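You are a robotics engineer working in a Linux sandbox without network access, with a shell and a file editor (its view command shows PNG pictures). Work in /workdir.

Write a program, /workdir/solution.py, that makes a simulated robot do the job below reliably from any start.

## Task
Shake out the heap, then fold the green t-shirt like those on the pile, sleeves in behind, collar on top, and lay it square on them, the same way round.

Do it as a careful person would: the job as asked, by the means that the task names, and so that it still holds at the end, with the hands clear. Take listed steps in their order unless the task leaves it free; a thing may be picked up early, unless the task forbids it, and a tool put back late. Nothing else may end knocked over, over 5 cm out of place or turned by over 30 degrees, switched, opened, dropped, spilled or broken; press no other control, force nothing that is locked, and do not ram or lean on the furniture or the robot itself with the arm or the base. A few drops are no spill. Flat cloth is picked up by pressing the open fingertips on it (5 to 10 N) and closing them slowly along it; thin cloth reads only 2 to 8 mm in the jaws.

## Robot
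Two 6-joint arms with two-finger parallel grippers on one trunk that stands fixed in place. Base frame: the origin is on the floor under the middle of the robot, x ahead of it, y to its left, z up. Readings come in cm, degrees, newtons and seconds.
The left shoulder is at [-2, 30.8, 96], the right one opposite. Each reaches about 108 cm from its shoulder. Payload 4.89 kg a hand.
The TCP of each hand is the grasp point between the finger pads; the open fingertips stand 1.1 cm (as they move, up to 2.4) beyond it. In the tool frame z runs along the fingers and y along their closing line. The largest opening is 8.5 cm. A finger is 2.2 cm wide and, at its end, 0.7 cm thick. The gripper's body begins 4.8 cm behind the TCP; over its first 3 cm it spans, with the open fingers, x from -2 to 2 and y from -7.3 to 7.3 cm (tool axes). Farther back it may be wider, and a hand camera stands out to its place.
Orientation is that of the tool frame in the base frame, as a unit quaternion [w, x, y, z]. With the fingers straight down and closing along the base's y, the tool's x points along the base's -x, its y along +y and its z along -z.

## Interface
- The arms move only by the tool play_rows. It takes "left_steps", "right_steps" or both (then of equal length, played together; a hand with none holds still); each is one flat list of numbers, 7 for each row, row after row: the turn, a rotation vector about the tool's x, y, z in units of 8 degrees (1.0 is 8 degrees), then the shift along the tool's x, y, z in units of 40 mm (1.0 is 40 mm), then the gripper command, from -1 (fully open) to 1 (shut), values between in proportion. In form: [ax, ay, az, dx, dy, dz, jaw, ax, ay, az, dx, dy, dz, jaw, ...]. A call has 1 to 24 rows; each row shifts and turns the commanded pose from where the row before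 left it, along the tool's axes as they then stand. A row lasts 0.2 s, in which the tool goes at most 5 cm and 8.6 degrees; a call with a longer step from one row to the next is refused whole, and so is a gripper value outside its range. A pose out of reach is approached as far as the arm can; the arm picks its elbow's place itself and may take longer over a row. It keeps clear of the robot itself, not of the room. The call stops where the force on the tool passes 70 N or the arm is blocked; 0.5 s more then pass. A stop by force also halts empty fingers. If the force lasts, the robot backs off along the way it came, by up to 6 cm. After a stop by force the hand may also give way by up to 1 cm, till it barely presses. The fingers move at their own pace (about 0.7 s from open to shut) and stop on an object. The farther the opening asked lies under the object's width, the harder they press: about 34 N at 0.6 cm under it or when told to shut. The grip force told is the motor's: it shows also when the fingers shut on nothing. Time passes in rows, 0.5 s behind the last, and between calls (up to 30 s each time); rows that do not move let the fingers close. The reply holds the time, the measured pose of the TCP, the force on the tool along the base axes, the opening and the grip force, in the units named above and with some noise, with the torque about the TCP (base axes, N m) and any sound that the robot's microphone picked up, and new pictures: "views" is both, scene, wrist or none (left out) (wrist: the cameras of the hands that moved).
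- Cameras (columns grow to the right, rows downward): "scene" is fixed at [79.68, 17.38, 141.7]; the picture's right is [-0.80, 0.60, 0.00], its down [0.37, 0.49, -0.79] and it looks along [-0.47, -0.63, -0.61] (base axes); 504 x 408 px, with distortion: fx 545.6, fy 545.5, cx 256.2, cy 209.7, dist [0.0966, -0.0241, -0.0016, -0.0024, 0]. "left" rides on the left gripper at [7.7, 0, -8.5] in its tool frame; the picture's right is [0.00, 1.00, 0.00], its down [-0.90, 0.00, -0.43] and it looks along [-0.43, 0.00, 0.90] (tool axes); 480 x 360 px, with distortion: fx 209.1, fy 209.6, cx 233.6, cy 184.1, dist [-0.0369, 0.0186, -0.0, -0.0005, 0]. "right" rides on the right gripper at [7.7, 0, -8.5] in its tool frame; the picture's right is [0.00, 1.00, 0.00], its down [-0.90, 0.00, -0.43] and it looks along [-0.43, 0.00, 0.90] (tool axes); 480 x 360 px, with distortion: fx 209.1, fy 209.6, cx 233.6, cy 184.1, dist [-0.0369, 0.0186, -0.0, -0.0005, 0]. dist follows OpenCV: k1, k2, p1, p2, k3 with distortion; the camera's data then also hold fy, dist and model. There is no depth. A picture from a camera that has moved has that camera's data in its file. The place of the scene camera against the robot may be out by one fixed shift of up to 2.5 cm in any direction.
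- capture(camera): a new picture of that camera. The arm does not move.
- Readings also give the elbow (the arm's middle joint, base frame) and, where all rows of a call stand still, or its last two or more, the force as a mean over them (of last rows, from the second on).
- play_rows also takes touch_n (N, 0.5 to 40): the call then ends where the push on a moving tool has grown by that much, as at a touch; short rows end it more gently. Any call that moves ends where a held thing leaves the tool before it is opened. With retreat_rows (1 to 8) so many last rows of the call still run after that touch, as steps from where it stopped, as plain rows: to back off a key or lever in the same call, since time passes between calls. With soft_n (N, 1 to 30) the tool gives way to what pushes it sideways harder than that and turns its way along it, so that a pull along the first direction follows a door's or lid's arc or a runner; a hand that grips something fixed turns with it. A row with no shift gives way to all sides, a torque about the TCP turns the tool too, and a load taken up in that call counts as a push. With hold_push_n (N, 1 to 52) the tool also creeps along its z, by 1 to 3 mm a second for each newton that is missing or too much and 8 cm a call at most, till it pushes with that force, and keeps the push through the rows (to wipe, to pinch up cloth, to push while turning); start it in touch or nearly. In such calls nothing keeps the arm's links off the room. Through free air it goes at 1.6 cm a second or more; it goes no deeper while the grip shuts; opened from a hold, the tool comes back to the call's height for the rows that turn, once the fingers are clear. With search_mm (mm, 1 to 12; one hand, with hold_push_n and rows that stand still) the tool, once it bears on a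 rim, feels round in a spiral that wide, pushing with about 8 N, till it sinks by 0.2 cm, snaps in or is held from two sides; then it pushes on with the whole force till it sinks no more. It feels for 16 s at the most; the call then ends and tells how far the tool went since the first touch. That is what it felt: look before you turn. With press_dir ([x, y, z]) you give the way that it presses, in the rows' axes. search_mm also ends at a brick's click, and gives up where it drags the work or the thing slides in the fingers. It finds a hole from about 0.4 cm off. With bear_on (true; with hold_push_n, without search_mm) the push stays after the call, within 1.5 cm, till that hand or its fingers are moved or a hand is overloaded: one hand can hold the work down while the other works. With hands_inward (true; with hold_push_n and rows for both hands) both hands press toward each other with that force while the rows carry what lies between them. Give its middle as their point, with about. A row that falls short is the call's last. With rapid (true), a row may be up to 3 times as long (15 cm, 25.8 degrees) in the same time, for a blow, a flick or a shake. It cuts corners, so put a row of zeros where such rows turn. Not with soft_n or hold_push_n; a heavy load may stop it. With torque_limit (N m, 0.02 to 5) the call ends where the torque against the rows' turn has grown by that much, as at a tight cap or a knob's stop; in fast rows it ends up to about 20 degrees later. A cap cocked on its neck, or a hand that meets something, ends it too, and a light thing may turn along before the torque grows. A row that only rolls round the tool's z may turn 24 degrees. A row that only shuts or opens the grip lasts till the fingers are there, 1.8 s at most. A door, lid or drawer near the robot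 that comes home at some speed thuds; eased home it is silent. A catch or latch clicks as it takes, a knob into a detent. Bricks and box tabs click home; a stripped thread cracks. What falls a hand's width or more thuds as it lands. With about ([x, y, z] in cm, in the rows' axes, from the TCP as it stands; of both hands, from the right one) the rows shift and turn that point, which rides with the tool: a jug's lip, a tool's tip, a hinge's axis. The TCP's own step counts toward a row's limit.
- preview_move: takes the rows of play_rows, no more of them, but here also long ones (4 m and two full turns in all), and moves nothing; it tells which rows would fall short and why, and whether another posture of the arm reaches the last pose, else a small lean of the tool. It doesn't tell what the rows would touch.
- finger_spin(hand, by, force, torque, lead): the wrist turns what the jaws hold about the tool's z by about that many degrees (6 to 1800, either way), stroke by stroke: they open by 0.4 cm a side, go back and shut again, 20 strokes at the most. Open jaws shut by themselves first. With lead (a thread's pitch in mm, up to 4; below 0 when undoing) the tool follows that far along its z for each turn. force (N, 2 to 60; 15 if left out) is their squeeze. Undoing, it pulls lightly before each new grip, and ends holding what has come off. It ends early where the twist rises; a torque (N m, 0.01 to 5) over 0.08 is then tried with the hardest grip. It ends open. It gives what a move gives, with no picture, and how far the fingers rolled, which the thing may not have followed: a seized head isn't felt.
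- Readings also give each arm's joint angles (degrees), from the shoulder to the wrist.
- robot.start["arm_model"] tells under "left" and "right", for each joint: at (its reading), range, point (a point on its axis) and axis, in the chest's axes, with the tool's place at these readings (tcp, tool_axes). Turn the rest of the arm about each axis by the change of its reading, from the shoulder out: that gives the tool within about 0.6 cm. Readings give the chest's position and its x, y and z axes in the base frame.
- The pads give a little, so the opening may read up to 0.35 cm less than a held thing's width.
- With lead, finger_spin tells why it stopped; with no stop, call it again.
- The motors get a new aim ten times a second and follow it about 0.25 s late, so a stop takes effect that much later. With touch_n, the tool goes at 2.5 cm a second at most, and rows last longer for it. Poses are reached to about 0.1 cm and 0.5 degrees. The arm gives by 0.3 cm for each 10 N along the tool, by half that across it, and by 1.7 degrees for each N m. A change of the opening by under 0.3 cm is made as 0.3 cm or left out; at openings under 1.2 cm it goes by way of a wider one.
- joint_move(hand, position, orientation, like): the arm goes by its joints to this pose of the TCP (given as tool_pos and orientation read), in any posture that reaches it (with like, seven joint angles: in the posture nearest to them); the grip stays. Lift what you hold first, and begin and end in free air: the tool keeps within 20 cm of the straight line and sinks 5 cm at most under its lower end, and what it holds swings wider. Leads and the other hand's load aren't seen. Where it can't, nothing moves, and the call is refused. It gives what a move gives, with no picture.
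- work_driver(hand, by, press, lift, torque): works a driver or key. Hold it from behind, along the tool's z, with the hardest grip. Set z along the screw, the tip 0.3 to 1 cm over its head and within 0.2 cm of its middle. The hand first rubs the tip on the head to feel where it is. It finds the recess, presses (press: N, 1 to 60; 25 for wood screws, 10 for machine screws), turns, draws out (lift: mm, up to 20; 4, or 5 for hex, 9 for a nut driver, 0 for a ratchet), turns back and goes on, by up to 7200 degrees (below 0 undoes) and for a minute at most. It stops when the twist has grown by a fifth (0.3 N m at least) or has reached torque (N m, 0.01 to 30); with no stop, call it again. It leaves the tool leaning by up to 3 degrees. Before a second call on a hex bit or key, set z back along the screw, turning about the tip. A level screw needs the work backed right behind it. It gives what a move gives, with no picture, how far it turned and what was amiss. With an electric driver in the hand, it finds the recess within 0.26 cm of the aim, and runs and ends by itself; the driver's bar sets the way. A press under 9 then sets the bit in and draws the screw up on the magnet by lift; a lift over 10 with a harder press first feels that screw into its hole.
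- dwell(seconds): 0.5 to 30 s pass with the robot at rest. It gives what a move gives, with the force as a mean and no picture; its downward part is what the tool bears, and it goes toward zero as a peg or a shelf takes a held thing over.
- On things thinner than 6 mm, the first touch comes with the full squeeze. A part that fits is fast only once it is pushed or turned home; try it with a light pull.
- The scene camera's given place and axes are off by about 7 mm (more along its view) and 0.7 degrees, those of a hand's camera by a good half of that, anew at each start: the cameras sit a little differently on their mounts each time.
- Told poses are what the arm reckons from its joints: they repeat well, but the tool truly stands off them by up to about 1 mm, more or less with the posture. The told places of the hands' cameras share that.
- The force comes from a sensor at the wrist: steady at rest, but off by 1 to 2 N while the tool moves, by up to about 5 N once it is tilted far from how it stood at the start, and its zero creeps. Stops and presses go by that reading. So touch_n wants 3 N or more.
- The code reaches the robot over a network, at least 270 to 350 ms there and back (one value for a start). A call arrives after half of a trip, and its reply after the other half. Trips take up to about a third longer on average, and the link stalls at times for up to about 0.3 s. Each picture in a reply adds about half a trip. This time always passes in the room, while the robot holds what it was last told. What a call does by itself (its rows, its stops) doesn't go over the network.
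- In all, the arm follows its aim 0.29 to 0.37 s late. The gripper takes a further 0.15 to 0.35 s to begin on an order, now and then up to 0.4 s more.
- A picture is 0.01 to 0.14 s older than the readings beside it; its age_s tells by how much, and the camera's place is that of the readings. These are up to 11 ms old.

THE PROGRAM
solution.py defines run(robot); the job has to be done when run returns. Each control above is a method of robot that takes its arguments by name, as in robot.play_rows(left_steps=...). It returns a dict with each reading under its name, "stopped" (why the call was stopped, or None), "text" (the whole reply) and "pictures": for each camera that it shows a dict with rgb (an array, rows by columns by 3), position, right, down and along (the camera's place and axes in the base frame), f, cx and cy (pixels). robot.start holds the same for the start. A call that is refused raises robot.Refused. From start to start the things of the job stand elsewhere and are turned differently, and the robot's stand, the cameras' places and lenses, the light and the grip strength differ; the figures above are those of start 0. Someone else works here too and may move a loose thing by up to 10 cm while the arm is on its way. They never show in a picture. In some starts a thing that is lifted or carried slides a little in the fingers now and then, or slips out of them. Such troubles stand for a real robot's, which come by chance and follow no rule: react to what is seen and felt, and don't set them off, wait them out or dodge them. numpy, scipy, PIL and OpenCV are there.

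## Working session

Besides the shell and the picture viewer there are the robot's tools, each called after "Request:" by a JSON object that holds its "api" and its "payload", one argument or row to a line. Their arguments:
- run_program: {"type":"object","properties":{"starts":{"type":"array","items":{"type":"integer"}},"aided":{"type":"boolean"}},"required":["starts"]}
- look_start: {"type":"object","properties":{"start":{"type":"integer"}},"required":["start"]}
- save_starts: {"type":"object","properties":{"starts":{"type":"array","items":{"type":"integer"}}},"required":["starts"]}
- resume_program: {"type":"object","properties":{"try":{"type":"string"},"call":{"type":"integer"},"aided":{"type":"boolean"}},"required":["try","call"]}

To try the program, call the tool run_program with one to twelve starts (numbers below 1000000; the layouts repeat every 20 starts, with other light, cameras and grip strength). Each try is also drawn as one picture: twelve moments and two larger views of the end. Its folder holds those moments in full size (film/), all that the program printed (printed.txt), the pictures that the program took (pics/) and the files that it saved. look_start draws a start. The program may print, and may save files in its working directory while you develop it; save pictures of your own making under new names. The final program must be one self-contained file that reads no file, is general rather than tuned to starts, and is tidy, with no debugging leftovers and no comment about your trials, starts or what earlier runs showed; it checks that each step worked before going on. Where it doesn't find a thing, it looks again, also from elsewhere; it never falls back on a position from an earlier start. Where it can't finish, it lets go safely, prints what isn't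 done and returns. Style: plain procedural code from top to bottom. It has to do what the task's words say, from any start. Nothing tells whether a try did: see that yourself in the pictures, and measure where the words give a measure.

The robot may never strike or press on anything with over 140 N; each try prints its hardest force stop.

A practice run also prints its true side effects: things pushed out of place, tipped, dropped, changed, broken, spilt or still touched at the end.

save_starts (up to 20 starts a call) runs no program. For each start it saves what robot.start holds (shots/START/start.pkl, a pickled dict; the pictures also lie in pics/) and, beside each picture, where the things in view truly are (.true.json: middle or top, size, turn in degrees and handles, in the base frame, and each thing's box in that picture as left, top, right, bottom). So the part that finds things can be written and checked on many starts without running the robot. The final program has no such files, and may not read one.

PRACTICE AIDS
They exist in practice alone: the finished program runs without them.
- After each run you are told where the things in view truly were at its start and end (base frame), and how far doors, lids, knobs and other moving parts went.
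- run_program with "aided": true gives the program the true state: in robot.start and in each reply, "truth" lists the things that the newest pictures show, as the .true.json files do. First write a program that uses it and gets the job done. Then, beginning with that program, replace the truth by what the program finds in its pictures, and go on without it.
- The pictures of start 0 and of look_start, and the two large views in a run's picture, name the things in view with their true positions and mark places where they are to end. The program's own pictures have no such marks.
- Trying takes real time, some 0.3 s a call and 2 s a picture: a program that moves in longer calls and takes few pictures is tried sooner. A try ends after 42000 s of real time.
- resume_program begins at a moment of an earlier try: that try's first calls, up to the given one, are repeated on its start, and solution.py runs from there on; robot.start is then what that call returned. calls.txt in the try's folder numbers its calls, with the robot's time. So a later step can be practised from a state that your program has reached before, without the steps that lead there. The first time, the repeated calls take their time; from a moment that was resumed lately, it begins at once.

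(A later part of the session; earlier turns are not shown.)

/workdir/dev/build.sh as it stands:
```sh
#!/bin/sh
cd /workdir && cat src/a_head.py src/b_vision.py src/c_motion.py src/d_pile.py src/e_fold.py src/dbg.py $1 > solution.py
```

```bash
cd /workdir; cp -r src old/src_023; printf 'def run(robot):\n    return\n' > solution.py; cat dev/m11.py dev/mock.py; cat dev/stage.py dev/zoom.py dev/mont.py
```

```text
import sys,pickle,numpy as np,json,os,importlib.util,traceback,cv2,time
from scipy.spatial.transform import Rotation as Rot
sys.path.insert(0,'/workdir/dev')
from kin import stretch,BASE
L={}; exec(open('/workdir/dev/lib.py').read()+open('/workdir/dev/lib2.py').read()+open('/workdir/dev/lib3.py').read(),L)
LAYS={0:(50.5,28.8,12,-50,23,56.3,-37.7),1:(63.9,58.4,15,-20,33.5,77.7,-8.1),2:(62.9,55.9,-13,-20.5,37.5,74.8,-9.2),3:(49.7,80,13,1,23.5,56.8,19.2),4:(56.2,52.7,-4,-25,33,71,-4),5:(49.9,24.9,-7,-50.5,23,55.5,-36.8),6:(58.7,66.9,-10,-15,28,61,3),7:(51.3,64.1,-1,-15.5,23,61.6,6.7),8:(55.5,65.9,-6,-9.5,33,71.4,9.3),9:(47.1,56,11,-25.5,18,51.3,-4.8),10:(54.4,64.9,-18,-10,25,63,11),11:(45.7,70.2,-8,-5,18.5,60.8,13.3),12:(59.1,38.8,17,-35,27.5,62.9,-19.6),13:(67.8,44.6,14,-35.5,38.5,78.5,-20.5),14:(46.9,49.2,-1,-25,18,59.5,-4.2),15:(57.9,67.2,20,-15.5,28.5,63.3,7.2),16:(65.3,61.5,-19,-15.5,38.5,71,-1),17:(60.3,98.1,-10,20,35,76.6,36.8),18:(50.4,46.6,10,-29.5,23,64.5,-12.3),19:(44.2,64.1,5,-14.5,18.5,58.2,-.6)}
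def fr(a): a=np.radians(a); return np.array([[np.cos(a),-np.sin(a)],[np.sin(a),np.cos(a)]])
HALF=[(0,0),(4,.5),(7.6,2.2),(9,.8),(21,-4.5),(37,-15.3),(29.7,-28),(24.7,-26),(24,-65.5)]
def sym(h): h=np.array(h,float)[:,::-1]; return np.vstack([h,h[::-1]*(1,-1)])
SHIRT=sym(HALF); FOLD=lambda L,W=28:sym([(0,0),(7.6,2.2),(9,.8),(W/2,-1.5),(W/2,2.2-L)])
PRINT=[np.array([(-15,-7),(-15,7),(-21,7),(-19,-7)],float),np.array([(-23,-9),(-23,9),(-25,9),(-25,-9)],float)]
class Refused(Exception): pass
class Mock:
    Refused=Refused
    def __init__(s,k,m):
        s.start=pickle.load(open(f'/workdir/shots/{k}/start.pkl','rb')); s.r=dict(s.start); s.t=0; s.n=0; s.k=k; s.m=m; s.P={}; s.J={h:-1 for h in BASE}
        for h in BASE:
            w,x,y,z=s.r[h+'_orientation']; s.P[h]=[np.array(s.r[h+'_tool_pos']),Rot.from_quat([x,y,z,w]).as_matrix()]
        s.j6={h:0 for h in BASE}; v=LAYS[k]; s.pile=[np.array(v[:2]),v[2]]; s.yr,s.xn=v[3:5]; s.onpile=False
        s.shirt=(np.array([(12*np.cos(a)*(1+.2*(i==1)),12*np.sin(a)*(1+.2*(i==1))) for i,a in enumerate(np.arange(8)*np.pi/4)]),np.array(v[5:7]),0,False)
        s.heap=s.shirt[0]; s.fail=[]
        p=s.start['pictures']['left']; u,v=np.meshgrid(np.arange(480),np.arange(360)); s.ray=np.dstack([(u-p['cx'])/p['f'],(v-p['cy'])/p['fy'],1+0*u])
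    def stack(s): return [f.name for f in traceback.extract_stack()]
    def reply(s,stopped=None):
        r=dict(s.r); s.n+=1; s.t+=.9; r['t']=round(s.t,1); r['stopped']=stopped
        for h in BASE:
            r[h+'_tool_pos']=np.round(s.P[h][0],2).tolist(); x,y,z,w=Rot.from_matrix(s.P[h][1]).as_quat(); r[h+'_orientation']=[w,x,y,z]
            r[h+'_finger_gap']=max(.6,(1-s.J[h])*4.25); r[h+'_grasp_force']=30 if s.J[h]==1 else 0
        return r
    def play_rows(s,left_steps=None,right_steps=None,rapid=False,**kw):
        warn={}; st={h:np.reshape(v,(-1,7)) for h,v in (('left',left_steps),('right',right_steps)) if v is not None}
        n={len(v) for v in st.values()}; assert len(n)==1; n=n.pop(); assert 1<=n<=24; names=s.stack(); stop=None; was=dict(s.J)
        for i in range(n):
            for h,rows in st.items():
                row=rows[i]; m=3 if rapid else 1
                assert np.linalg.norm(row[3:6])*4<=5*m and np.linalg.norm(row[:3])*8<=8.6*m and abs(row[6])<=1,row
                p,R=s.P[h]; p=p+R@row[3:6]*4; R=R@Rot.from_rotvec(row[:3]*8,degrees=True).as_matrix(); s.P[h]=[p,R]; s.J[h]=row[6]
                if 'touch_n' in kw:
                    lo=75.1+(1-row[6])*2.1*abs(R[2,1])+(4.8 if np.linalg.norm(p[:2]-s.pile[0])<10 else 0)
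                    if p[2]<lo: p[2]=lo; stop='touch'
                d,sn=stretch(h,p,R); W=p-24.2*R[:,2]-BASE[h]; r=np.hypot(*W[:2])
                if d>81.3: warn[h+' far']=max(warn.get(h+' far',(0,)),(round(d,1),np.round(p).tolist()))
                if d<18 or r<17: warn[h+' near']=(round(d,1),round(r),np.round(p))
                if sn<.35: warn[h+' sing']=(round(sn,2),np.round(p))
                th=np.arctan2(W[1],W[0])-(-1 if h=='left' else 1)*np.arcsin(min(1,13.3/r)); nn=np.array([-np.sin(th),np.cos(th),0]); u=np.cross(R[:,2],nn)
                j=np.degrees(np.arctan2(-u@R[:,1],-u@R[:,0]))
                if abs(j)>170 or abs(j-s.j6[h])>180: warn[h+' j6']=(round(j),np.round(p))
                s.j6[h]=j
            for h in st:
                K=L['links'](h,*s.P[h])[0]; w=(np.array([s.xn+80,s.yr+153])-(K[...,:2].max(1)+L['RAD'][:,None])).min(1)
                if w.min()<2: warn['wall']=min(warn.get('wall',(99,)),(round(w.min(),1),h,L['NAMES'][w.argmin()]))
            G=L['gaps'](L['links']('left',*s.P['left'])[0],L['links']('right',*s.P['right'])[0]); c=G.min()
            if c<4:
                a,b=np.unravel_index(G.argmin(),G.shape); warn['clear']=min(warn.get('clear',(99,)),(round(c,1),L['NAMES'][a],L['NAMES'][b]))
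            if stop: break
        s.t+=.2*n
        if s.fail and s.fail[0][0] in names and 'let_go' not in names:
            s.fail[0][1]=int(s.fail[0][1])-1
            if s.fail[0][1]==0: stop='injected in '+s.fail.pop(0)[0]; print('  ',stop)
        if warn: print('  start',s.k,[(f.name,f.lineno) for f in traceback.extract_stack() if 'solution' in f.filename and f.name not in ('play','move','run','carry','trouble_in','fold_shirt')][-2:],str(warn).replace("np.float64","").replace("array",""))
        if 'release' in names and any(was[h]==1 and s.J[h]<1 for h in st):
            l,r=s.P['left'][0][:2],s.P['right'][0][:2]
            if 'let_go' in names:
                h=list(st)[0]; s.shirt=(s.heap,s.P[h][0][:2]-9,0,False); s.onpile=False
            elif 'lay_diagonal' in names: s.shirt=(np.vstack([SHIRT[:8],[(-65.5,24)],SHIRT[12:]]),l+(-31.5,-14),137,True)
            elif 'lay_flat' in names: s.shirt=(np.vstack([SHIRT[:5],[(-26,23),(-65.5,23)],SHIRT[9:]]),l+(22,7.2),90,True)
            elif 'fold_across' in names:
                a=np.degrees(np.arctan2(*(l-r)[::-1]))+90; s.shirt=(sym(HALF[:8]+[(24,-34)]),(l+r)/2+fr(a)@(33.5,0),a,True)
            elif 'fold_sides' in names:
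                a=np.degrees(np.arctan2(*(l-r)[::-1]))-180; s.shirt=(FOLD(35.5),s.pile[0]+fr(s.pile[1])@(15.5,0),s.pile[1],True); s.onpile=True
        return s.reply(stop)
    def dwell(s,seconds): s.t+=seconds; return s.reply()
    def capture(s,camera):
        s.t+=.6
        if camera=='scene': return {'pictures':s.start['pictures']}
        p,R=s.P[camera]; pic=dict(s.start['pictures']['left']); pic['dist']=[0]*5
        A=np.array([[0,1,0],[-.9026,0,-.4305],[-.4305,0,.9026]])@R.T; o=p+R@(7.7,0,-8.5); pic.update(position=o,right=A[0],down=A[1],along=A[2])
        d=s.ray@A; im=np.full((360,480,3),(80,72,68),np.uint8)
        def poly(P,z,col):
            c=(np.c_[P,np.full(len(P),z)]-o)@A.T
            if (c[:,2]>1).all(): cv2.fillPoly(im,[np.round((c[:,:2]/c[:,2:]*(pic['f'],pic['fy'])+(pic['cx'],pic['cy']))*16).astype(np.int32)],col,cv2.LINE_AA,4)
        q=o+d*((74-o[2])/np.minimum(d[...,2:],-1e-3)); im[(q[...,0]>s.xn)&(q[...,0]<s.xn+80)&(q[...,1]>s.yr)&(q[...,1]<s.yr+153)]=(170,174,172)
        c,a=s.pile; poly(np.array([(1,1),(1,-1),(-1,-1),(-1,1)])*(19,15.5)@fr(a).T+c,74.9,(160,110,60))
        for P,c,a,pr,z in ((FOLD(35,27.7),c+fr(a)@(15.3,0),a,True,78),(*s.shirt,80.5 if s.onpile else 75)):
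            poly(P@fr(a).T+c,z,(75,150,122))
            for Q in PRINT*pr: poly(Q@fr(a).T+c,z+.2,(230,230,225))
        pic['rgb']=im; return {'pictures':{camera:pic}}
def load():
    sp=importlib.util.spec_from_file_location('sol','/workdir/solution.py'); m=importlib.util.module_from_spec(sp); sp.loader.exec_module(m); return m
def go(k):
    m=load(); r=Mock(k,m); ns=m.next_stop; rng=np.random.default_rng(k)
    def next_stop(here,goal):
        stop=ns(here,goal)
        if stop is None: return None
        d=stop-here+rng.normal(size=3)*(.6,.6,1.5); c=r.pile[0]+d[:2]
        if r.onpile: r.shirt=(r.shirt[0],c+fr(d[2])@(r.shirt[1]-r.pile[0]),r.shirt[2]+d[2],True)
        r.pile=[c,r.pile[1]+d[2]]; return stop
    def front_of(picture,z,mask):
        c=m.MAP[mask].mean(0)
        if np.linalg.norm(c-r.pile[0])<8: return r.pile[0]+fr(r.pile[1])@(17.4,0),m.wrap(r.pile[1])
        return (r.shirt[1],m.wrap(r.shirt[2])) if r.shirt[3] else None
    m.front_of=front_of; m.creases=lambda p,z:0*m.MAP[...,0]
    r.fail=[f.split(':') for f in os.environ.get('FAIL','').split()]
    m.PATIENCE=3000; m.next_stop=next_stop; m.lowest_tip=lambda pics,hold:hold+(-.5,-9,-76.5)
    m.run(r); print(k,'t',round(r.t),r.n,[l.strip()[:90] for l in open('log.txt') if 'MISHAP' in l or l.startswith('home')],sum('PUSH' in l for l in open('log.txt')))
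if __name__=='__main__':
    D='/tmp/m'+sys.argv[1]; os.makedirs(D,exist_ok=True); os.chdir(D)
    for k in map(int,sys.argv[1:]): open('log.txt','w'); go(k)
import sys,pickle,numpy as np,json,os,importlib.util
from scipy.spatial.transform import Rotation as Rot
sys.path.insert(0,'/workdir/dev')
from kin import stretch,BASE
class Refused(Exception): pass
class Mock:
    Refused=Refused
    def __init__(s,k,truthf=None):
        s.start=pickle.load(open(f'/workdir/shots/{k}/start.pkl','rb')); s.r=dict(s.start); s.t=0; s.n=0; s.truthf=truthf; s.k=k
        s.P={}
        for h in BASE:
            w,x,y,z=s.r[h+'_orientation']; s.P[h]=[np.array(s.r[h+'_tool_pos']),Rot.from_quat([x,y,z,w]).as_matrix()]
        if truthf: s.start['truth']=truthf(s)
        s.j6={h:0 for h in BASE}
    def reply(s):
        r=dict(s.r); s.n+=1; s.t+=.9; r['t']=round(s.t,1)
        for h in BASE:
            r[h+'_tool_pos']=np.round(s.P[h][0],2).tolist(); x,y,z,w=Rot.from_matrix(s.P[h][1]).as_quat(); r[h+'_orientation']=[w,x,y,z]
        if s.truthf: r['truth']=s.truthf(s)
        return r
    def play_rows(s,left_steps=None,right_steps=None,rapid=False,**kw):
        warn={}
        st={h:np.reshape(v,(-1,7)) for h,v in (('left',left_steps),('right',right_steps)) if v is not None}
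        n={len(v) for v in st.values()}; assert len(n)==1; n=n.pop(); assert 1<=n<=24
        for i in range(n):
            for h,rows in st.items():
                row=rows[i]; m=3 if rapid else 1
                assert np.linalg.norm(row[3:6])*4<=5*m and np.linalg.norm(row[:3])*8<=8.6*m and abs(row[6])<=1,row
                p,R=s.P[h]; p=p+R@row[3:6]*4; R=R@Rot.from_rotvec(row[:3]*8,degrees=True).as_matrix(); s.P[h]=[p,R]
                d,sn=stretch(h,p,R); W=p-24.2*R[:,2]-BASE[h]; r=np.hypot(*W[:2])
                if d>81.3: warn[h+' far']=(round(d,1),np.round(p))
                if d<24 or r<17: warn[h+' near']=(round(d,1),round(r),np.round(p))
                if sn<.35: warn[h+' sing']=(round(sn,2),np.round(p))
                th=np.arctan2(W[1],W[0])-(-1 if h=='left' else 1)*np.arcsin(min(1,13.3/r)); nn=np.array([-np.sin(th),np.cos(th),0]); u=np.cross(R[:,2],nn)
                j=np.degrees(np.arctan2(-u@R[:,1],-u@R[:,0])); 
                if abs(j)>170 or abs(j-s.j6[h])>180: warn[h+' j6']=(round(j),np.round(p))
                s.j6[h]=j
            dd=np.linalg.norm(s.P['left'][0]-s.P['right'][0])
            if dd<18: warn['close']=round(dd)
        s.t+=.2*n
        if warn: print('  start',s.k,'c',s.n+1,'line',[f.lineno for f in __import__('traceback').extract_stack() if f.name=='run'],str(warn).replace("np.float64","").replace("array",""))
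        return s.reply()
    def dwell(s,seconds): s.t+=seconds; return s.reply()
    def capture(s,camera): return {'pictures':s.start['pictures'],**({'truth':s.truthf(s)} if s.truthf else {})}
def load():
    sp=importlib.util.spec_from_file_location('sol','/workdir/solution.py'); m=importlib.util.module_from_spec(sp); sp.loader.exec_module(m); return m
import sys,glob,os,json,numpy as np
# prints the left-camera downward looks of a run with their positions
for d in sys.argv[1:]:
    out=[]
    for f in sorted(glob.glob(d+'/pics/*.json')):
        if 'true' in f: continue
        p=json.load(open(f)); b=os.path.basename(f)[:-5]
        out.append(b[:5] if 'scene' in b or 'right' in b else f"{b[:3]}({p['position'][0]:.0f},{p['position'][1]:.0f},{p['position'][2]-74:.0f})")
    print(d,' '.join(out[7:]))
import sys,glob,os; sys.path.insert(0,'/workdir/dev')
from geo import *
exec(open('/workdir/src/a_head.py').read()+open('/workdir/src/b_vision.py').read())
# usage: zoom.py cols half z files... : rectified view around the green patch nearest the picture's middle, 5 cm ticks
cols,half=int(sys.argv[1]),float(sys.argv[2]); ims=[]
for a in sys.argv[3:]:
    f,z=(a.split(':')+['75.5'])[:2]; z=float(z); p=loadpic(f)
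    o=np.array(p['position']); c=(o+np.array(p['along'])*(z-o[2])/p['along'][2])[:2]
    P=patches(green_map(p,z)>.5)
    if P: c=min((MAP[m].mean(0) for m in P),key=lambda q:np.linalg.norm(q-c))
    s=230/half; im=ortho(p,z,x0=c[0]-half,x1=c[0]+half,y0=c[1]-half,y1=c[1]+half,s=s)[...,::-1].copy()[:456,:456]
    for i in np.arange(-40,41,5):
        for j in np.arange(-40,41,5): cv2.circle(im,(int((half+i)*s),int((half+j)*s)),1,(0,0,255),-1)
    cv2.putText(im,f.split('/')[1][:3]+' s'+f.split('start')[1].split('/')[0]+' '+os.path.basename(f)[:3],(3,14),0,.5,(0,255,255),1); ims.append(im)
while len(ims)%cols: ims.append(ims[0]*0)
cv2.imwrite('/workdir/view/a.jpg',np.vstack([np.hstack(ims[i:i+cols]) for i in range(0,len(ims),cols)]),[1,90])
import sys,cv2,numpy as np,glob,os
# usage: mont.py out cols scale files...
out,cols,sc=sys.argv[1],int(sys.argv[2]),float(sys.argv[3]); fs=sys.argv[4:]
ims=[]
for f in fs:
    im=cv2.imread(f); im=cv2.resize(im,None,fx=sc,fy=sc,interpolation=cv2.INTER_AREA if sc<1 else cv2.INTER_CUBIC)
    lab=f.split('/')[1][:3]+f.split('/')[1].split('start')[-1].join([':',' ']) if f.startswith('runs') else ''
    cv2.putText(im,lab+os.path.basename(f)[:-4],(3,13),0,.45,(0,255,255),1); ims.append(im)
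H=max(i.shape[0] for i in ims);W=max(i.shape[1] for i in ims)
rows=-(-len(ims)//cols); M=np.zeros((rows*H,cols*W,3),np.uint8)
for k,i in enumerate(ims): M[k//cols*H:k//cols*H+i.shape[0],k%cols*W:k%cols*W+i.shape[1]]=i
cv2.imwrite(out,M)
```

Request:
{"api": "resume_program", "payload": {
  "try": "021_start100",
  "call": 1
}}

```text
start 100: the program ran to its end; ended at 4 s after 0 calls; force stops 0; side effects: none; picture: runs/024_start100/film.png
truly, at the start (base frame, cm): green t-shirt middle [56.3, -37.7, 78.1], its own corners (two of the hem, then the upper outer ends) [[69.4, -39.4, 74.3], [54.5, -39.9, 74.2], [67.2, -28.4, 74.2], [64.0, -45.4, 74.1]], the middle of its top edge [43.7, -33.6, 74.7], 13% lying open; folded green t-shirt middle [50.5, 28.8, 77.8], turned -78.0 degrees; folded green t-shirt middle [50.8, 29.2, 75.9], turned -79.0 degrees; shirt board middle [51.0, 29.1, 74.4], turned -79.0 degrees
truly, at the end (base frame, cm): green t-shirt middle [56.3, -37.7, 78.1], its own corners (two of the hem, then the upper outer ends) [[69.4, -39.4, 74.3], [54.5, -39.9, 74.2], [67.2, -28.4, 74.2], [64.0, -45.4, 74.1]], the middle of its top edge [43.7, -33.6, 74.7], 13% lying open
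```

```bash
cd /workdir; dev/build.sh; for s in 585 538; do echo == $s; grep -E "CASE|CORNER|TIP|DIAG|MISHAP|spread |T corner|T hang|air grasp|CUT" runs/023_start$s/log.txt | cut -c1-210; done
```

```text
== 585
CASE ('over', 'left', 'right')
   T corner own [[68.7, -36.5, 74.3], [54.0, -39.3, 74.2], [64.9, -26.0, 74.2], [64.2, -43.3, 74.1]] neck [42.4, -34.6, 74.8] open 0.13 top 86.2 corners [[43.1, -32.6, 74.5], [47.6, -44.5, 79.4], [67.7, -43.6, 
CORNER [ 62.43 -26.57] [-2.47 -0.57]
   T hang own [[58.1, 0.1, 96.3], [65.7, 8.5, 119.3], [64.0, 4.0, 172.9], [62.7, 12.3, 103.2]] neck [66.0, -3.6, 135.8] open 0.07 top 174.0 corners [[53.8, 1.8, 112.4], [68.8, -4.5, 142.7], [68.2, 8.5, 115.2], 
TIP [58.63 -0.55 96.96] [ 0.53 -0.65  0.66]
air grasp t 125.4 | l [62.22, 4.84, 170.63] F[2.7, -0.2, 2.0] gap 0.48 g 37.5 j -0.1 | r [60.28, 0.98, 98.46] F[-2.4, -3.7, -1.2] gap 0.21 g 36.7 j -8.9
spread t 129.4 | l [51.94, 26.23, 132.0] F[2.1, 0.2, -0.4] gap 0.48 g 37.2 j 0.2 | r [51.95, -44.29, 131.8] F[-0.3, -0.9, -2.9] gap 0.21 g 37.3 j -113.6
DIAG [53.09 13.99] 137.39 1 1.0 [ 0.79 -0.41]
MISHAP fold_shirt: forced slip t 297.1 | l [40.22, 46.95, 136.11] F[0.0, 0.3, -0.2] gap 0.0 g 29.7 j -123.2 | r [44.03, 19.26, 133.43] F[-0.9, -0.6, 0.9] gap 0.0 g 29.4 j -53.3
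   T corner own [[53.1, -10.5, 74.1], [38.3, -10.5, 75.2], [46.1, -3.4, 74.8], [45.1, -23.2, 80.3]] neck [67.4, 2.6, 76.8] open 0.19 top 83.9 corners [[37.6, -10.6, 74.2], [46.7, -25.8, 77.4], [74.7, 5.3, 74.4]
CORNER [73.    5.75] [26.9   9.15]
   T hang own [[69.4, 6.4, 98.4], [61.9, 11.3, 103.0], [67.6, 10.4, 142.4], [55.7, 3.2, 128.1]] neck [60.2, 4.6, 164.7] open 0.06 top 172.4 corners [[59.4, -4.9, 127.7], [67.6, -4.7, 127.8], [71.4, 8.9, 105.6],
TIP [65.86  4.66 97.46] [-3.54 -1.74 -0.94]
air grasp t 427.6 | l [61.69, 5.2, 170.6] F[2.8, -0.4, 2.3] gap 0.36 g 37.7 j -0.2 | r [67.43, 6.14, 98.79] F[-3.0, -3.7, 0.0] gap 0.24 g 37.6 j -7.6
spread t 432.0 | l [51.88, 25.92, 131.98] F[2.0, -0.3, 0.1] gap 0.36 g 37.5 j 0.5 | r [51.89, -44.1, 131.73] F[-1.4, -0.4, -2.7] gap 0.24 g 37.5 j -113.3
DIAG [ 81.7  -10.45] -0.53 1 0.55 [  1.5  -32.75]
MISHAP fold_shirt: the shirt has not fallen open t 446.3 | l [60.16, 2.8, 122.29] F[-0.9, -0.1, 0.3] gap 8.49 g 0.1 j 22.7 | r [81.57, -43.92, 83.86] F[0.0, 0.4, 0.2] gap 0.24 g 37.8 j -101.5
   T corner own [[72.7, 14.1, 76.1], [50.7, -7.2, 78.9], [51.2, -11.6, 74.1], [47.1, -10.4, 79.0]] neck [51.3, -20.2, 75.8] open 0.24 top 84.1 corners [[40.7, -19.5, 75.5], [53.3, -28.0, 74.7], [77.5, 16.4, 75.
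CORNER [75.12 18.94] [23.92 30.54]
   T hang own [[62.8, 3.2, 166.3], [61.0, 9.6, 134.4], [65.7, 7.6, 98.7], [74.7, 4.2, 115.6]] neck [67.1, -1.2, 103.6] open 0.07 top 172.4 corners [[57.7, -1.5, 123.8], [69.5, -6.7, 98.0], [73.9, 6.3, 116.5], [
TIP [64.    0.5  94.96] [  1.2   -2.7  -71.34]
air grasp t 536.0 | l [62.11, 4.34, 170.49] F[3.5, -0.4, 1.4] gap 0.27 g 37.5 j -0.3 | r [65.67, 1.92, 96.3] F[-1.8, -3.6, -1.1] gap 0.24 g 37.8 j -9.3
spread t 540.5 | l [52.25, 27.2, 132.0] F[2.3, -0.5, 0.7] gap 0.27 g 37.8 j -1.7 | r [52.07, -45.12, 132.0] F[-0.2, -0.2, -2.5] gap 0.21 g 37.5 j -114.2
DIAG [55.45 -9.27] 185.81 1 0.58 [-19.35  29.23]
MISHAP fold_shirt: the shirt has not fallen open t 555.2 | l [60.13, 2.81, 122.14] F[-0.2, 0.4, -0.1] gap 8.49 g 0.0 j 22.7 | r [81.59, -44.84, 83.9] F[1.1, 0.3, 0.5] gap 0.24 g 37.2 j -102.7
   T corner own [[43.6, -3.7, 76.6], [50.5, -21.8, 74.2], [66.4, 7.6, 78.7], [61.0, -22.9, 74.1]] neck [72.1, 6.5, 77.8] open 0.28 top 82.2 corners [[41.1, -4.9, 75.1], [59.0, -25.4, 74.2], [79.2, 10.4, 75.4], 
CORNER [77.91 17.89] [11.51 10.29]
   T hang own [[62.2, 8.2, 101.1], [58.9, -4.5, 114.5], [57.9, -1.0, 156.2], [70.5, -7.3, 125.8]] neck [61.3, -0.4, 159.0] open 0.07 top 173.3 corners [[55.9, -2.2, 115.0], [70.0, -7.6, 127.1], [72.5, 4.2, 122.
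TIP [64.13  6.35 99.46] [ 1.93 -1.85 -1.64]
air grasp t 638.5 | l [61.45, 4.7, 170.5] F[2.5, -0.1, 1.5] gap 0.6 g 22.2 j -0.5 | r [65.83, 7.82, 100.99] F[-2.1, -2.8, -0.5] gap 0.24 g 37.7 j -6.6
spread t 644.0 | l [52.08, 24.72, 132.0] F[1.9, 0.1, 0.0] gap 0.6 g 22.7 j 1.8 | r [51.82, -42.73, 131.99] F[-0.4, -0.2, -2.7] gap 0.24 g 38.2 j -111.5
DIAG [79.81 20.5 ] 105.68 1 0.62 [-0.69  2.7 ]
MISHAP fold_shirt: the shirt has not fallen open t 659.4 | l [60.03, 3.06, 122.33] F[-0.1, 0.2, -0.4] gap 8.52 g 0.1 j 22.4 | r [81.62, -42.58, 83.96] F[0.4, 0.0, -0.1] gap 0.24 g 37.8 j -100.8
   T corner own [[75.0, 20.2, 78.5], [58.7, 3.6, 76.9], [49.1, -13.9, 74.1], [45.3, -21.8, 75.0]] neck [42.9, -12.8, 75.3] open 0.24 top 81.0 corners [[39.3, -9.9, 75.4], [51.3, -26.2, 74.7], [81.0, 19.4, 75.2]
CORNER [78.65 17.83] [29.55 31.73]
   T hang own [[62.3, 6.4, 161.6], [60.4, 7.5, 143.5], [65.8, -1.3, 103.8], [66.7, -3.9, 113.2]] neck [59.6, 1.5, 105.6] open 0.08 top 173.0 corners [[57.4, 0.5, 109.9], [74.2, -5.1, 113.8], [74.6, 7.4, 122.5],
TIP [59.73  4.57 98.96] [ -2.57  -1.83 -62.64]
air grasp t 741.8 | l [62.33, 5.06, 170.68] F[3.4, -0.3, 1.4] gap 0.45 g 37.3 j -0.2 | r [61.39, 6.15, 100.35] F[-2.1, -2.9, -1.1] gap 0.48 g 9.6 j -6.4
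spread t 746.0 | l [52.19, 25.17, 131.92] F[2.6, -0.6, 0.5] gap 0.45 g 37.7 j 1.2 | r [52.07, -43.17, 131.98] F[-0.6, 0.4, -2.5] gap 0.45 g 8.4 j -112.1
DIAG [ 79.31 -17.76] 332.72 1 0.76 [-3.49 18.24]
MISHAP fold_shirt: the shirt has not fallen open t 760.7 | l [60.1, 3.07, 122.24] F[0.0, -0.1, 0.1] gap 8.52 g 0.0 j 22.6 | r [81.83, -43.04, 84.0] F[0.3, 0.1, -0.7] gap 0.39 g 6.5 j -100.9
CUT
== 538
CASE ('side hold', 'right')
   T corner own [[76.7, -17.2, 74.3], [62.1, -14.0, 74.2], [77.4, -6.1, 74.2], [70.0, -21.6, 74.1]] neck [53.3, -5.1, 74.8] open 0.13 top 86.2 corners [[54.2, -16.3, 79.4], [73.0, -23.3, 75.5], [75.2, -2.7, 74.
CORNER [74.86 -4.97] [-2.54  1.13]
   T hang own [[57.7, -6.2, 97.1], [66.4, 2.7, 118.9], [64.4, 2.6, 173.3], [66.0, 9.6, 104.0]] neck [64.0, -2.6, 137.3] open 0.07 top 173.3 corners [[57.4, -6.9, 98.0], [67.4, -4.3, 130.6], [69.7, 8.4, 112.2], 
TIP [58.63 -6.14 97.51] [0.93 0.06 0.41]
air grasp t 151.7 | l [61.76, 4.57, 170.7] F[5.1, 0.7, -3.6] gap 0.47 g 25.2 j -0.6 | r [60.24, -4.63, 98.84] F[-0.1, 0.1, -0.6] gap 0.35 g 8.0 j -12.7
spread t 155.6 | l [51.88, 28.65, 131.93] F[3.9, 1.0, 0.7] gap 0.47 g 25.6 j -3.2 | r [51.74, -41.69, 132.0] F[-0.2, 0.8, -1.2] gap 0.35 g 8.1 j -110.3
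DIAG [53.73 17.73] 133.69 1 1.0 [1.03 0.23]
MISHAP fold_shirt: forced slip t 199.0 | l [70.06, 29.97, 138.03] F[1.6, 0.3, -0.5] gap 0.35 g 17.5 j -91.5 | r [70.04, -27.44, 138.03] F[0.1, -0.5, -0.4] gap 0.0 g 17.3 j -88.5
   T corner own [[47.6, -30.9, 73.3], [52.0, -15.5, 74.1], [46.4, -13.5, 75.1], [65.1, 6.6, 74.5]] neck [55.5, 8.6, 74.2] open 0.31 top 80.4 corners [[38.5, -25.9, 74.9], [53.2, -31.5, 74.4], [75.6, 15.5, 76.8]
CORNER [73.92 15.2 ] [27.52 28.7 ]
   T hang own [[67.3, -7.2, 115.4], [64.9, 3.2, 99.4], [65.8, 10.2, 116.7], [64.1, 5.1, 158.9]] neck [59.0, 7.7, 151.8] open 0.09 top 172.8 corners [[56.1, 0.7, 111.2], [72.4, -9.5, 117.6], [76.5, 4.7, 120.3], 
TIP [ 65.44   2.76 100.01] [ -1.86   9.96 -15.39]
air grasp t 282.6 | l [62.0, 4.58, 170.72] F[5.4, 0.8, -3.2] gap 0.55 g 17.3 j -0.5 | r [67.15, 4.17, 101.31] F[0.4, -0.1, -1.1] gap 0.27 g 11.0 j -8.8
spread t 286.9 | l [51.84, 27.23, 132.0] F[3.6, 1.1, 0.3] gap 0.51 g 17.5 j -1.1 | r [51.89, -40.18, 131.93] F[-0.3, 0.7, -1.2] gap 0.27 g 11.3 j -108.5
DIAG [49.37  1.03] 161.98 -1 0.77 [-15.13 -22.27]
MISHAP fold_shirt: the shirt has not fallen open t 301.5 | l [60.05, 5.37, 122.14] F[-1.0, -0.1, -0.5] gap 8.5 g 0.0 j 20.8 | r [81.82, -40.41, 84.06] F[0.2, 0.3, -0.4] gap 0.27 g 10.8 j -98.8
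   T corner own [[57.5, -20.7, 77.9], [76.9, 16.8, 77.3], [47.3, -16.1, 76.1], [54.0, -19.9, 74.1]] neck [53.5, -16.4, 74.5] open 0.23 top 81.2 corners [[38.7, -9.1, 74.2], [57.2, -24.2, 76.6], [77.3, 16.5, 76.
CORNER [75.6  17.98] [28.3  34.08]
   T hang own [[69.5, -6.0, 127.0], [62.9, 4.7, 171.8], [64.2, 2.8, 119.0], [65.3, 8.9, 94.3]] neck [63.6, -0.3, 104.5] open 0.09 top 172.8 corners [[52.0, 8.7, 121.1], [65.1, -7.3, 102.9], [76.9, 2.0, 99.6], [
TIP [64.83  9.56 94.01] [ -4.67  15.56 -32.99]
air grasp t 388.1 | l [62.38, 5.06, 170.73] F[5.1, 0.5, -3.5] gap 0.43 g 25.2 j -0.2 | r [66.54, 11.09, 95.46] F[0.4, 0.4, -1.3] gap 0.2 g 26.1 j -5.3
spread t 393.0 | l [51.96, 30.31, 132.04] F[3.4, 0.5, 0.1] gap 0.43 g 25.5 j -5.3 | r [51.99, -43.5, 131.8] F[-0.4, 1.5, -1.2] gap 0.2 g 25.5 j -112.5
DIAG [ 77.36 -19.31] 331.02 1 0.59 [ 7.96 11.69]
MISHAP fold_shirt: the shirt has not fallen open t 407.9 | l [60.15, 5.58, 122.26] F[-1.1, -0.5, -0.5] gap 8.5 g 0.0 j 20.5 | r [81.75, -43.3, 84.02] F[-0.2, 0.7, -0.4] gap 0.2 g 26.2 j -101.3
   T corner own [[39.6, -15.0, 75.9], [61.9, -10.0, 74.2], [54.7, -12.0, 74.5], [78.3, 20.6, 75.8]] neck [63.6, -12.8, 76.8] open 0.25 top 82.8 corners [[40.4, -6.4, 75.9], [44.0, -21.9, 75.0], [78.1, 16.9, 74.
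CORNER [76.82 21.5 ] [22.12 33.5 ]
   T hang own [[60.1, 10.9, 114.7], [68.0, 4.2, 91.1], [68.3, 1.7, 100.3], [64.7, 3.5, 171.5]] neck [70.9, 0.6, 133.6] open 0.09 top 172.4 corners [[53.2, 5.5, 107.0], [59.0, -5.3, 103.9], [75.4, -0.5, 127.1], 
TIP [66.1   2.29 95.01] [  6.    -8.61 -19.69]
air grasp t 495.9 | l [62.13, 5.4, 170.75] F[5.3, 0.9, -3.4] gap 0.43 g 25.9 j 0.0 | r [67.75, 3.82, 96.43] F[0.3, -0.3, -0.9] gap 0.23 g 25.7 j -9.4
spread t 500.6 | l [52.0, 29.74, 132.0] F[3.3, 0.7, 0.3] gap 0.43 g 25.7 j -4.5 | r [51.76, -42.8, 131.86] F[0.0, 1.3, -1.1] gap 0.23 g 25.8 j -111.9
DIAG [ 80.57 -38.22] 250.53 -1 0.59 [ 11.97 -34.42]
MISHAP fold_shirt: the shirt has not fallen open t 515.3 | l [59.84, 5.58, 122.23] F[-0.9, 0.3, -0.1] gap 8.5 g 0.0 j 20.3 | r [81.7, -42.92, 84.09] F[0.2, 0.2, -0.1] gap 0.23 g 25.2 j -100.7
   T corner own [[54.9, -18.4, 75.1], [75.8, 12.6, 75.8], [45.9, -10.8, 75.8], [54.4, -11.1, 74.3]] neck [38.4, -18.1, 74.8] open 0.22 top 83.4 corners [[35.6, -16.1, 74.2], [38.5, -19.8, 74.2], [77.4, 13.4, 74
CORNER [73.5 18.1] [27.6 28.9]
   T hang own [[66.5, -3.7, 127.0], [64.9, 0.3, 169.8], [58.3, 9.7, 121.9], [70.1, 5.7, 96.7]] neck [54.0, -0.1, 107.7] open 0.09 top 172.6 corners [[51.7, 6.0, 110.2], [55.0, -2.9, 105.8], [73.1, 0.7, 111.0], 
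TIP [71.28  4.91 96.51] [  4.78   8.61 -30.49]
air grasp t 603.1 | l [62.21, 5.09, 170.74] F[5.5, 1.0, -3.5] gap 0.31 g 25.9 j -0.2 | r [72.87, 6.44, 97.95] F[0.3, 0.2, -1.1] gap 0.2 g 25.8 j -8.9
spread t 607.7 | l [51.92, 29.31, 132.08] F[3.7, 0.5, -0.1] gap 0.31 g 25.8 j -4.2 | r [52.2, -42.3, 131.9] F[-0.2, 1.2, -1.5] gap 0.2 g 25.6 j -111.2
DIAG [ 53.51 -23.68] 219.92 -1 0.96 [0.31 0.02]
MISHAP fold_shirt: the shirt has not fallen open t 622.5 | l [60.05, 5.7, 122.37] F[-1.3, -0.1, -0.4] gap 8.5 g 0.0 j 20.6 | r [81.66, -42.42, 84.04] F[0.0, 0.4, -0.4] gap 0.2 g 25.3 j -100.5
   T corner own [[53.7, -6.9, 76.0], [65.0, -14.0, 74.2], [38.9, -9.1, 74.1], [74.0, 22.5, 77.0]] neck [52.6, -5.6, 80.5] open 0.23 top 82.8 corners [[33.8, -5.0, 74.9], [47.9, -21.1, 75.6], [77.2, 21.6, 74.2],
CORNER [75.54 22.33] [36.64 31.43]
   T hang own [[69.8, 8.5, 116.9], [74.4, 0.6, 93.8], [61.1, 3.0, 100.8], [62.2, 3.9, 168.5]] neck [61.4, -4.7, 134.6] open 0.1 top 172.3 corners [[55.1, 10.0, 112.9], [61.0, -7.8, 127.3], [74.1, -2.0, 97.0], [
TIP [74.17  0.09 94.01] [  4.37  -8.41 -22.89]
air grasp t 702.4 | l [61.69, 4.58, 170.56] F[5.5, 0.9, -3.5] gap 0.35 g 25.7 j -0.5 | r [75.94, 1.48, 95.33] F[0.3, -0.1, -1.0] gap 0.2 g 26.0 j -11.8
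spread t 707.4 | l [51.88, 30.84, 132.03] F[3.5, 1.7, -0.2] gap 0.35 g 25.3 j -5.6 | r [51.78, -43.85, 131.82] F[-0.4, 1.1, -1.4] gap 0.16 g 25.6 j -113.0
DIAG [49.72 17.56] 135.5 1 1.0 [ 0.52 -0.04]
MISHAP fold_shirt: the shirt does not show its print and collar t 761.1 | l [67.12, 16.31, 122.28] F[-1.1, -0.3, -0.7] gap 8.5 g 0.1 j 9.9 | r [36.96, -27.36, 88.3] F[0.3, 0.2, -0.1] gap 2.96 g 0.0 j -87.5
  spread [56.22 37.79] 94.89 0.93 False [20.66 19.39]
   T corner own [[83.0, -26.1, 74.2], [37.4, -27.2, 74.5], [48.7, 27.0, 74.1], [92.3, 27.3, 75.2]] neck [57.2, 38.0, 74.2] open 0.87 top 76.7 corners [[36.6, 32.3, 75.3], [36.5, -27.3, 75.3], [84.2, -25.9, 74.5
CORNER [92.31 25.47] [43.61 -1.53]
   T hang own [[67.4, -2.4, 115.4], [72.9, 2.3, 92.5], [65.0, 0.2, 99.6], [63.3, 4.0, 170.6]] neck [63.1, 11.7, 132.9] open 0.1 top 172.9 corners [[55.2, 8.3, 105.4], [61.7, -8.0, 103.6], [74.1, 2.2, 92.9], [68
TIP [62.02 -2.64 98.01] [ -5.38  -0.24 -17.39]
air grasp t 832.5 | l [62.19, 4.74, 170.63] F[5.6, 0.4, -3.6] gap 0.35 g 25.9 j -0.5 | r [63.69, -1.22, 99.33] F[0.5, 0.1, -1.2] gap 0.31 g 19.4 j -11.0
spread t 836.6 | l [51.92, 28.35, 132.07] F[3.0, 0.6, 0.3] gap 0.35 g 25.7 j -2.5 | r [51.77, -41.25, 131.99] F[0.2, 0.9, -1.4] gap 0.27 g 20.7 j -109.7
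DIAG [47.55  8.21] 153.24 1 0.65 [-21.45  14.21]
MISHAP fold_shirt: the shirt has not fallen open t 851.2 | l [60.13, 5.6, 122.33] F[-0.7, -0.5, -0.1] gap 8.5 g 0.0 j 20.6 | r [81.68, -41.13, 84.1] F[0.1, 0.2, -0.5] gap 0.27 g 18.8 j -99.6
CUT
```

```bash
cd /workdir; for d in runs/021_* runs/023_*; do s=${d##*start}; echo "== $s L$((s%20)) $(grep SURVEY $d/log.txt | grep -oE "'(right|near)_edge': [-0-9.]+" | tr '\n' ' ')"; awk '/^HALF/{f=1} f&&/^pinched/{print; } /^over/{f=0}' $d/log.txt | head -3 | cut -c1-200; done
```

```text
== 100 L0 'right_edge': -49.96 'near_edge': 23.1 
pinched t 290.0 | l [42.16, 13.96, 76.97] F[-0.2, -1.9, 6.6] gap 0.76 g 25.4 j -73.2 | r [40.78, -13.18, 76.84] F[0.1, 0.7, 7.3] gap 0.6 g 26.6 j -63.7
== 121 L1 'right_edge': -20.15 'near_edge': 33.45 
pinched t 295.7 | l [43.9, 15.16, 76.86] F[0.4, -1.3, 7.2] gap 0.78 g 15.4 j -75.3 | r [41.86, -12.47, 76.8] F[0.3, 1.3, 7.5] gap 0.78 g 15.4 j -63.1
== 148 L8 'right_edge': -9.54 'near_edge': 28.82 
pinched t 302.7 | l [43.17, 26.13, 76.96] F[0.2, -0.5, 6.3] gap 0.65 g 28.3 j -89.6 | r [41.49, -1.66, 76.77] F[-0.4, 1.4, 6.5] gap 0.59 g 13.5 j -52.3
== 172 L12 'right_edge': -34.83 'near_edge': 28.54 
pinched t 288.4 | l [42.98, 15.29, 76.83] F[-0.4, -1.7, 7.2] gap 0.51 g 17.5 j -75.5 | r [41.45, -11.9, 76.81] F[0.6, 0.5, 8.2] gap 0.72 g 17.1 j -62.2
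== 193 L13 'right_edge': -34.86 'near_edge': 38.12 
pinched t 313.1 | l [44.78, 15.39, 76.89] F[0.0, -0.8, 5.8] gap 0.72 g 26.4 j -77.4 | r [42.21, -10.97, 76.84] F[-1.0, 0.3, 7.2] gap 0.69 g 16.5 j -60.3
== 214 L14 'right_edge': -24.85 'near_edge': 18.29 
pinched t 300.6 | l [44.1, 15.9, 76.82] F[0.3, -1.6, 5.9] gap 0.76 g 17.5 j -78.5 | r [41.22, -10.52, 76.85] F[-0.6, 1.1, 9.0] gap 0.73 g 16.3 j -59.0
== 239 L19 'right_edge': -14.58 'near_edge': 18.05 
pinched t 290.1 | l [43.38, 21.45, 76.81] F[0.2, -2.0, 7.6] gap 0.72 g 12.6 j -84.0 | r [41.27, -6.57, 76.88] F[-0.7, 0.5, 8.8] gap 0.75 g 27.0 j -56.5
== 244 L4 'right_edge': -24.98 'near_edge': 28.27 
pinched t 291.0 | l [42.72, 15.27, 76.86] F[0.4, -1.5, 7.2] gap 0.57 g 35.4 j -73.3 | r [41.72, -11.21, 77.02] F[0.0, 2.2, 5.8] gap 0.76 g 18.0 j -63.7
== 267 L7 'right_edge': -15.63 'near_edge': 22.99 
pinched t 288.7 | l [41.35, 20.56, 76.87] F[-0.1, -1.2, 7.7] gap 0.81 g 14.8 j -80.4 | r [40.56, -4.85, 76.99] F[1.0, 0.3, 2.0] gap 0.59 g 11.4 j -55.5
== 295 L15 'right_edge': -14.94 'near_edge': 27.92 
pinched t 302.5 | l [43.03, 19.83, 76.83] F[0.6, -0.5, 6.5] gap 0.53 g 33.0 j -81.2 | r [41.49, -6.69, 76.79] F[-0.6, 0.3, 7.6] gap 0.56 g 24.4 j -56.7
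== 311 L11 'right_edge': -5.59 'near_edge': 17.97 
pinched t 277.1 | l [41.57, 29.61, 76.94] F[1.2, -1.3, 6.5] gap 0.73 g 13.8 j -95.5 | r [39.99, 2.86, 76.82] F[1.2, 1.9, 6.9] gap 0.73 g 21.7 j -46.8
== 322 L2 'right_edge': -20.25 'near_edge': 33.24 
pinched t 285.9 | l [42.62, 14.65, 76.83] F[0.5, -1.3, 7.3] gap 0.59 g 30.0 j -74.4 | r [40.79, -11.97, 76.84] F[-0.9, 1.5, 7.7] gap 0.81 g 16.3 j -62.3
== 404 L4 'right_edge': -24.81 'near_edge': 28.3 
pinched t 305.3 | l [41.91, 14.84, 76.87] F[0.0, -1.7, 6.0] gap 0.68 g 12.7 j -74.0 | r [40.18, -13.15, 76.86] F[1.1, 1.4, 6.2] gap 0.64 g 15.4 j -63.2
== 420 L0 'right_edge': -49.83 'near_edge': 23.14 
pinched t 306.3 | l [43.48, 15.27, 76.89] F[0.3, -1.7, 6.3] gap 0.84 g 25.2 j -75.8 | r [41.3, -12.51, 76.97] F[0.3, 0.0, 7.4] gap 0.72 g 21.9 j -62.3
== 443 L3 'right_edge': -0.63 'near_edge': 23.15 
pinched t 297.4 | l [42.38, 33.62, 76.83] F[0.8, -1.9, 8.2] gap 0.68 g 29.1 j -98.2 | r [42.84, 7.79, 76.85] F[-0.9, 2.2, 7.8] gap 0.75 g 14.0 j -48.7
== 473 L13 'right_edge': -35.29 'near_edge': 38.47 
pinched t 317.1 | l [44.01, 15.65, 76.77] F[0.7, -1.7, 7.9] gap 0.65 g 20.1 j -74.8 | r [42.78, -11.45, 76.87] F[-0.5, 0.4, 7.3] gap 0.68 g 15.1 j -64.2
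pinched t 718.2 | l [45.32, 15.69, 76.79] F[1.8, -0.9, 5.0] gap 0.65 g 22.6 j -77.7 | r [43.07, -11.64, 76.9] F[-1.1, 0.6, 7.4] gap 0.73 g 12.0 j -61.8
== 489 L9 'right_edge': -24.74 'near_edge': 17.92 
pinched t 302.2 | l [42.3, 15.52, 76.89] F[0.9, -0.7, 5.8] gap 0.67 g 9.7 j -76.5 | r [39.82, -11.69, 76.88] F[0.5, 2.3, 7.2] gap 0.67 g 22.1 j -59.8
== 516 L16 'right_edge': -15.05 'near_edge': 37.83 
pinched t 495.7 | l [41.23, 18.74, 76.98] F[0.1, -0.4, 5.6] gap 0.76 g 23.5 j -77.0 | r [39.98, -8.17, 76.83] F[-0.5, -0.1, 1.2] gap 0.33 g 36.4 j -59.1
pinched t 505.0 | l [41.22, 18.75, 76.98] F[-0.1, -0.4, 5.5] gap 0.76 g 23.0 j -77.0 | r [38.32, -6.73, 76.7] F[-0.6, 2.2, 7.2] gap 0.26 g 39.8 j -52.5
pinched t 514.7 | l [41.22, 18.75, 76.98] F[-0.2, 0.1, 5.9] gap 0.76 g 22.5 j -77.0 | r [36.53, -5.26, 75.87] F[-0.1, 0.0, -0.3] gap 0.0 g 23.0 j -45.1
== 538 L18 'right_edge': -30.47 'near_edge': 23.27 
== 546 L6 'right_edge': -15.25 'near_edge': 28.01 
== 570 L10 'right_edge': -10.05 'near_edge': 22.91 
pinched t 461.6 | l [40.86, 23.84, 76.88] F[0.8, -1.2, 6.5] gap 0.7 g 22.6 j -86.1 | r [39.05, -3.94, 76.71] F[0.6, 1.1, 7.9] gap 0.55 g 19.3 j -52.4
== 585 L5 'right_edge': -50.41 'near_edge': 23.66 
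pinched t 282.0 | l [43.21, 14.19, 76.83] F[0.3, -1.6, 7.6] gap 0.6 g 25.1 j -77.0 | r [39.97, -12.89, 76.89] F[0.5, 1.2, 5.5] gap 0.63 g 18.8 j -59.8
== 611 L11 'right_edge': -5.35 'near_edge': 18.2 
pinched t 274.5 | l [76.84, 26.68, 76.75] F[-0.3, -1.1, 8.4] gap 0.59 g 34.1 j 1.4 | r [48.1, -35.16, 115.98] F[0.2, -0.3, -0.3] gap 8.47 g 0.1 j -9.4
pinched t 374.4 | l [73.01, 29.0, 76.91] F[-1.0, 1.1, 6.5] gap 0.44 g 15.5 j -0.1 | r [47.9, -34.95, 115.96] F[0.3, -0.3, -0.3] gap 8.51 g 0.0 j -9.0
pinched t 470.4 | l [68.73, 27.34, 76.73] F[-0.3, -0.4, 6.7] gap 0.44 g 27.9 j 1.1 | r [47.83, -34.84, 116.07] F[0.0, -0.3, -0.4] gap 8.51 g 0.1 j -8.6
== 622 L2 'right_edge': -19.8 'near_edge': 32.78 
pinched t 573.5 | l [42.5, 14.7, 76.84] F[-1.6, -0.6, 7.9] gap 0.68 g 15.6 j -76.1 | r [39.9, -12.64, 76.81] F[1.9, 0.9, 7.7] gap 0.65 g 15.6 j -60.5
```

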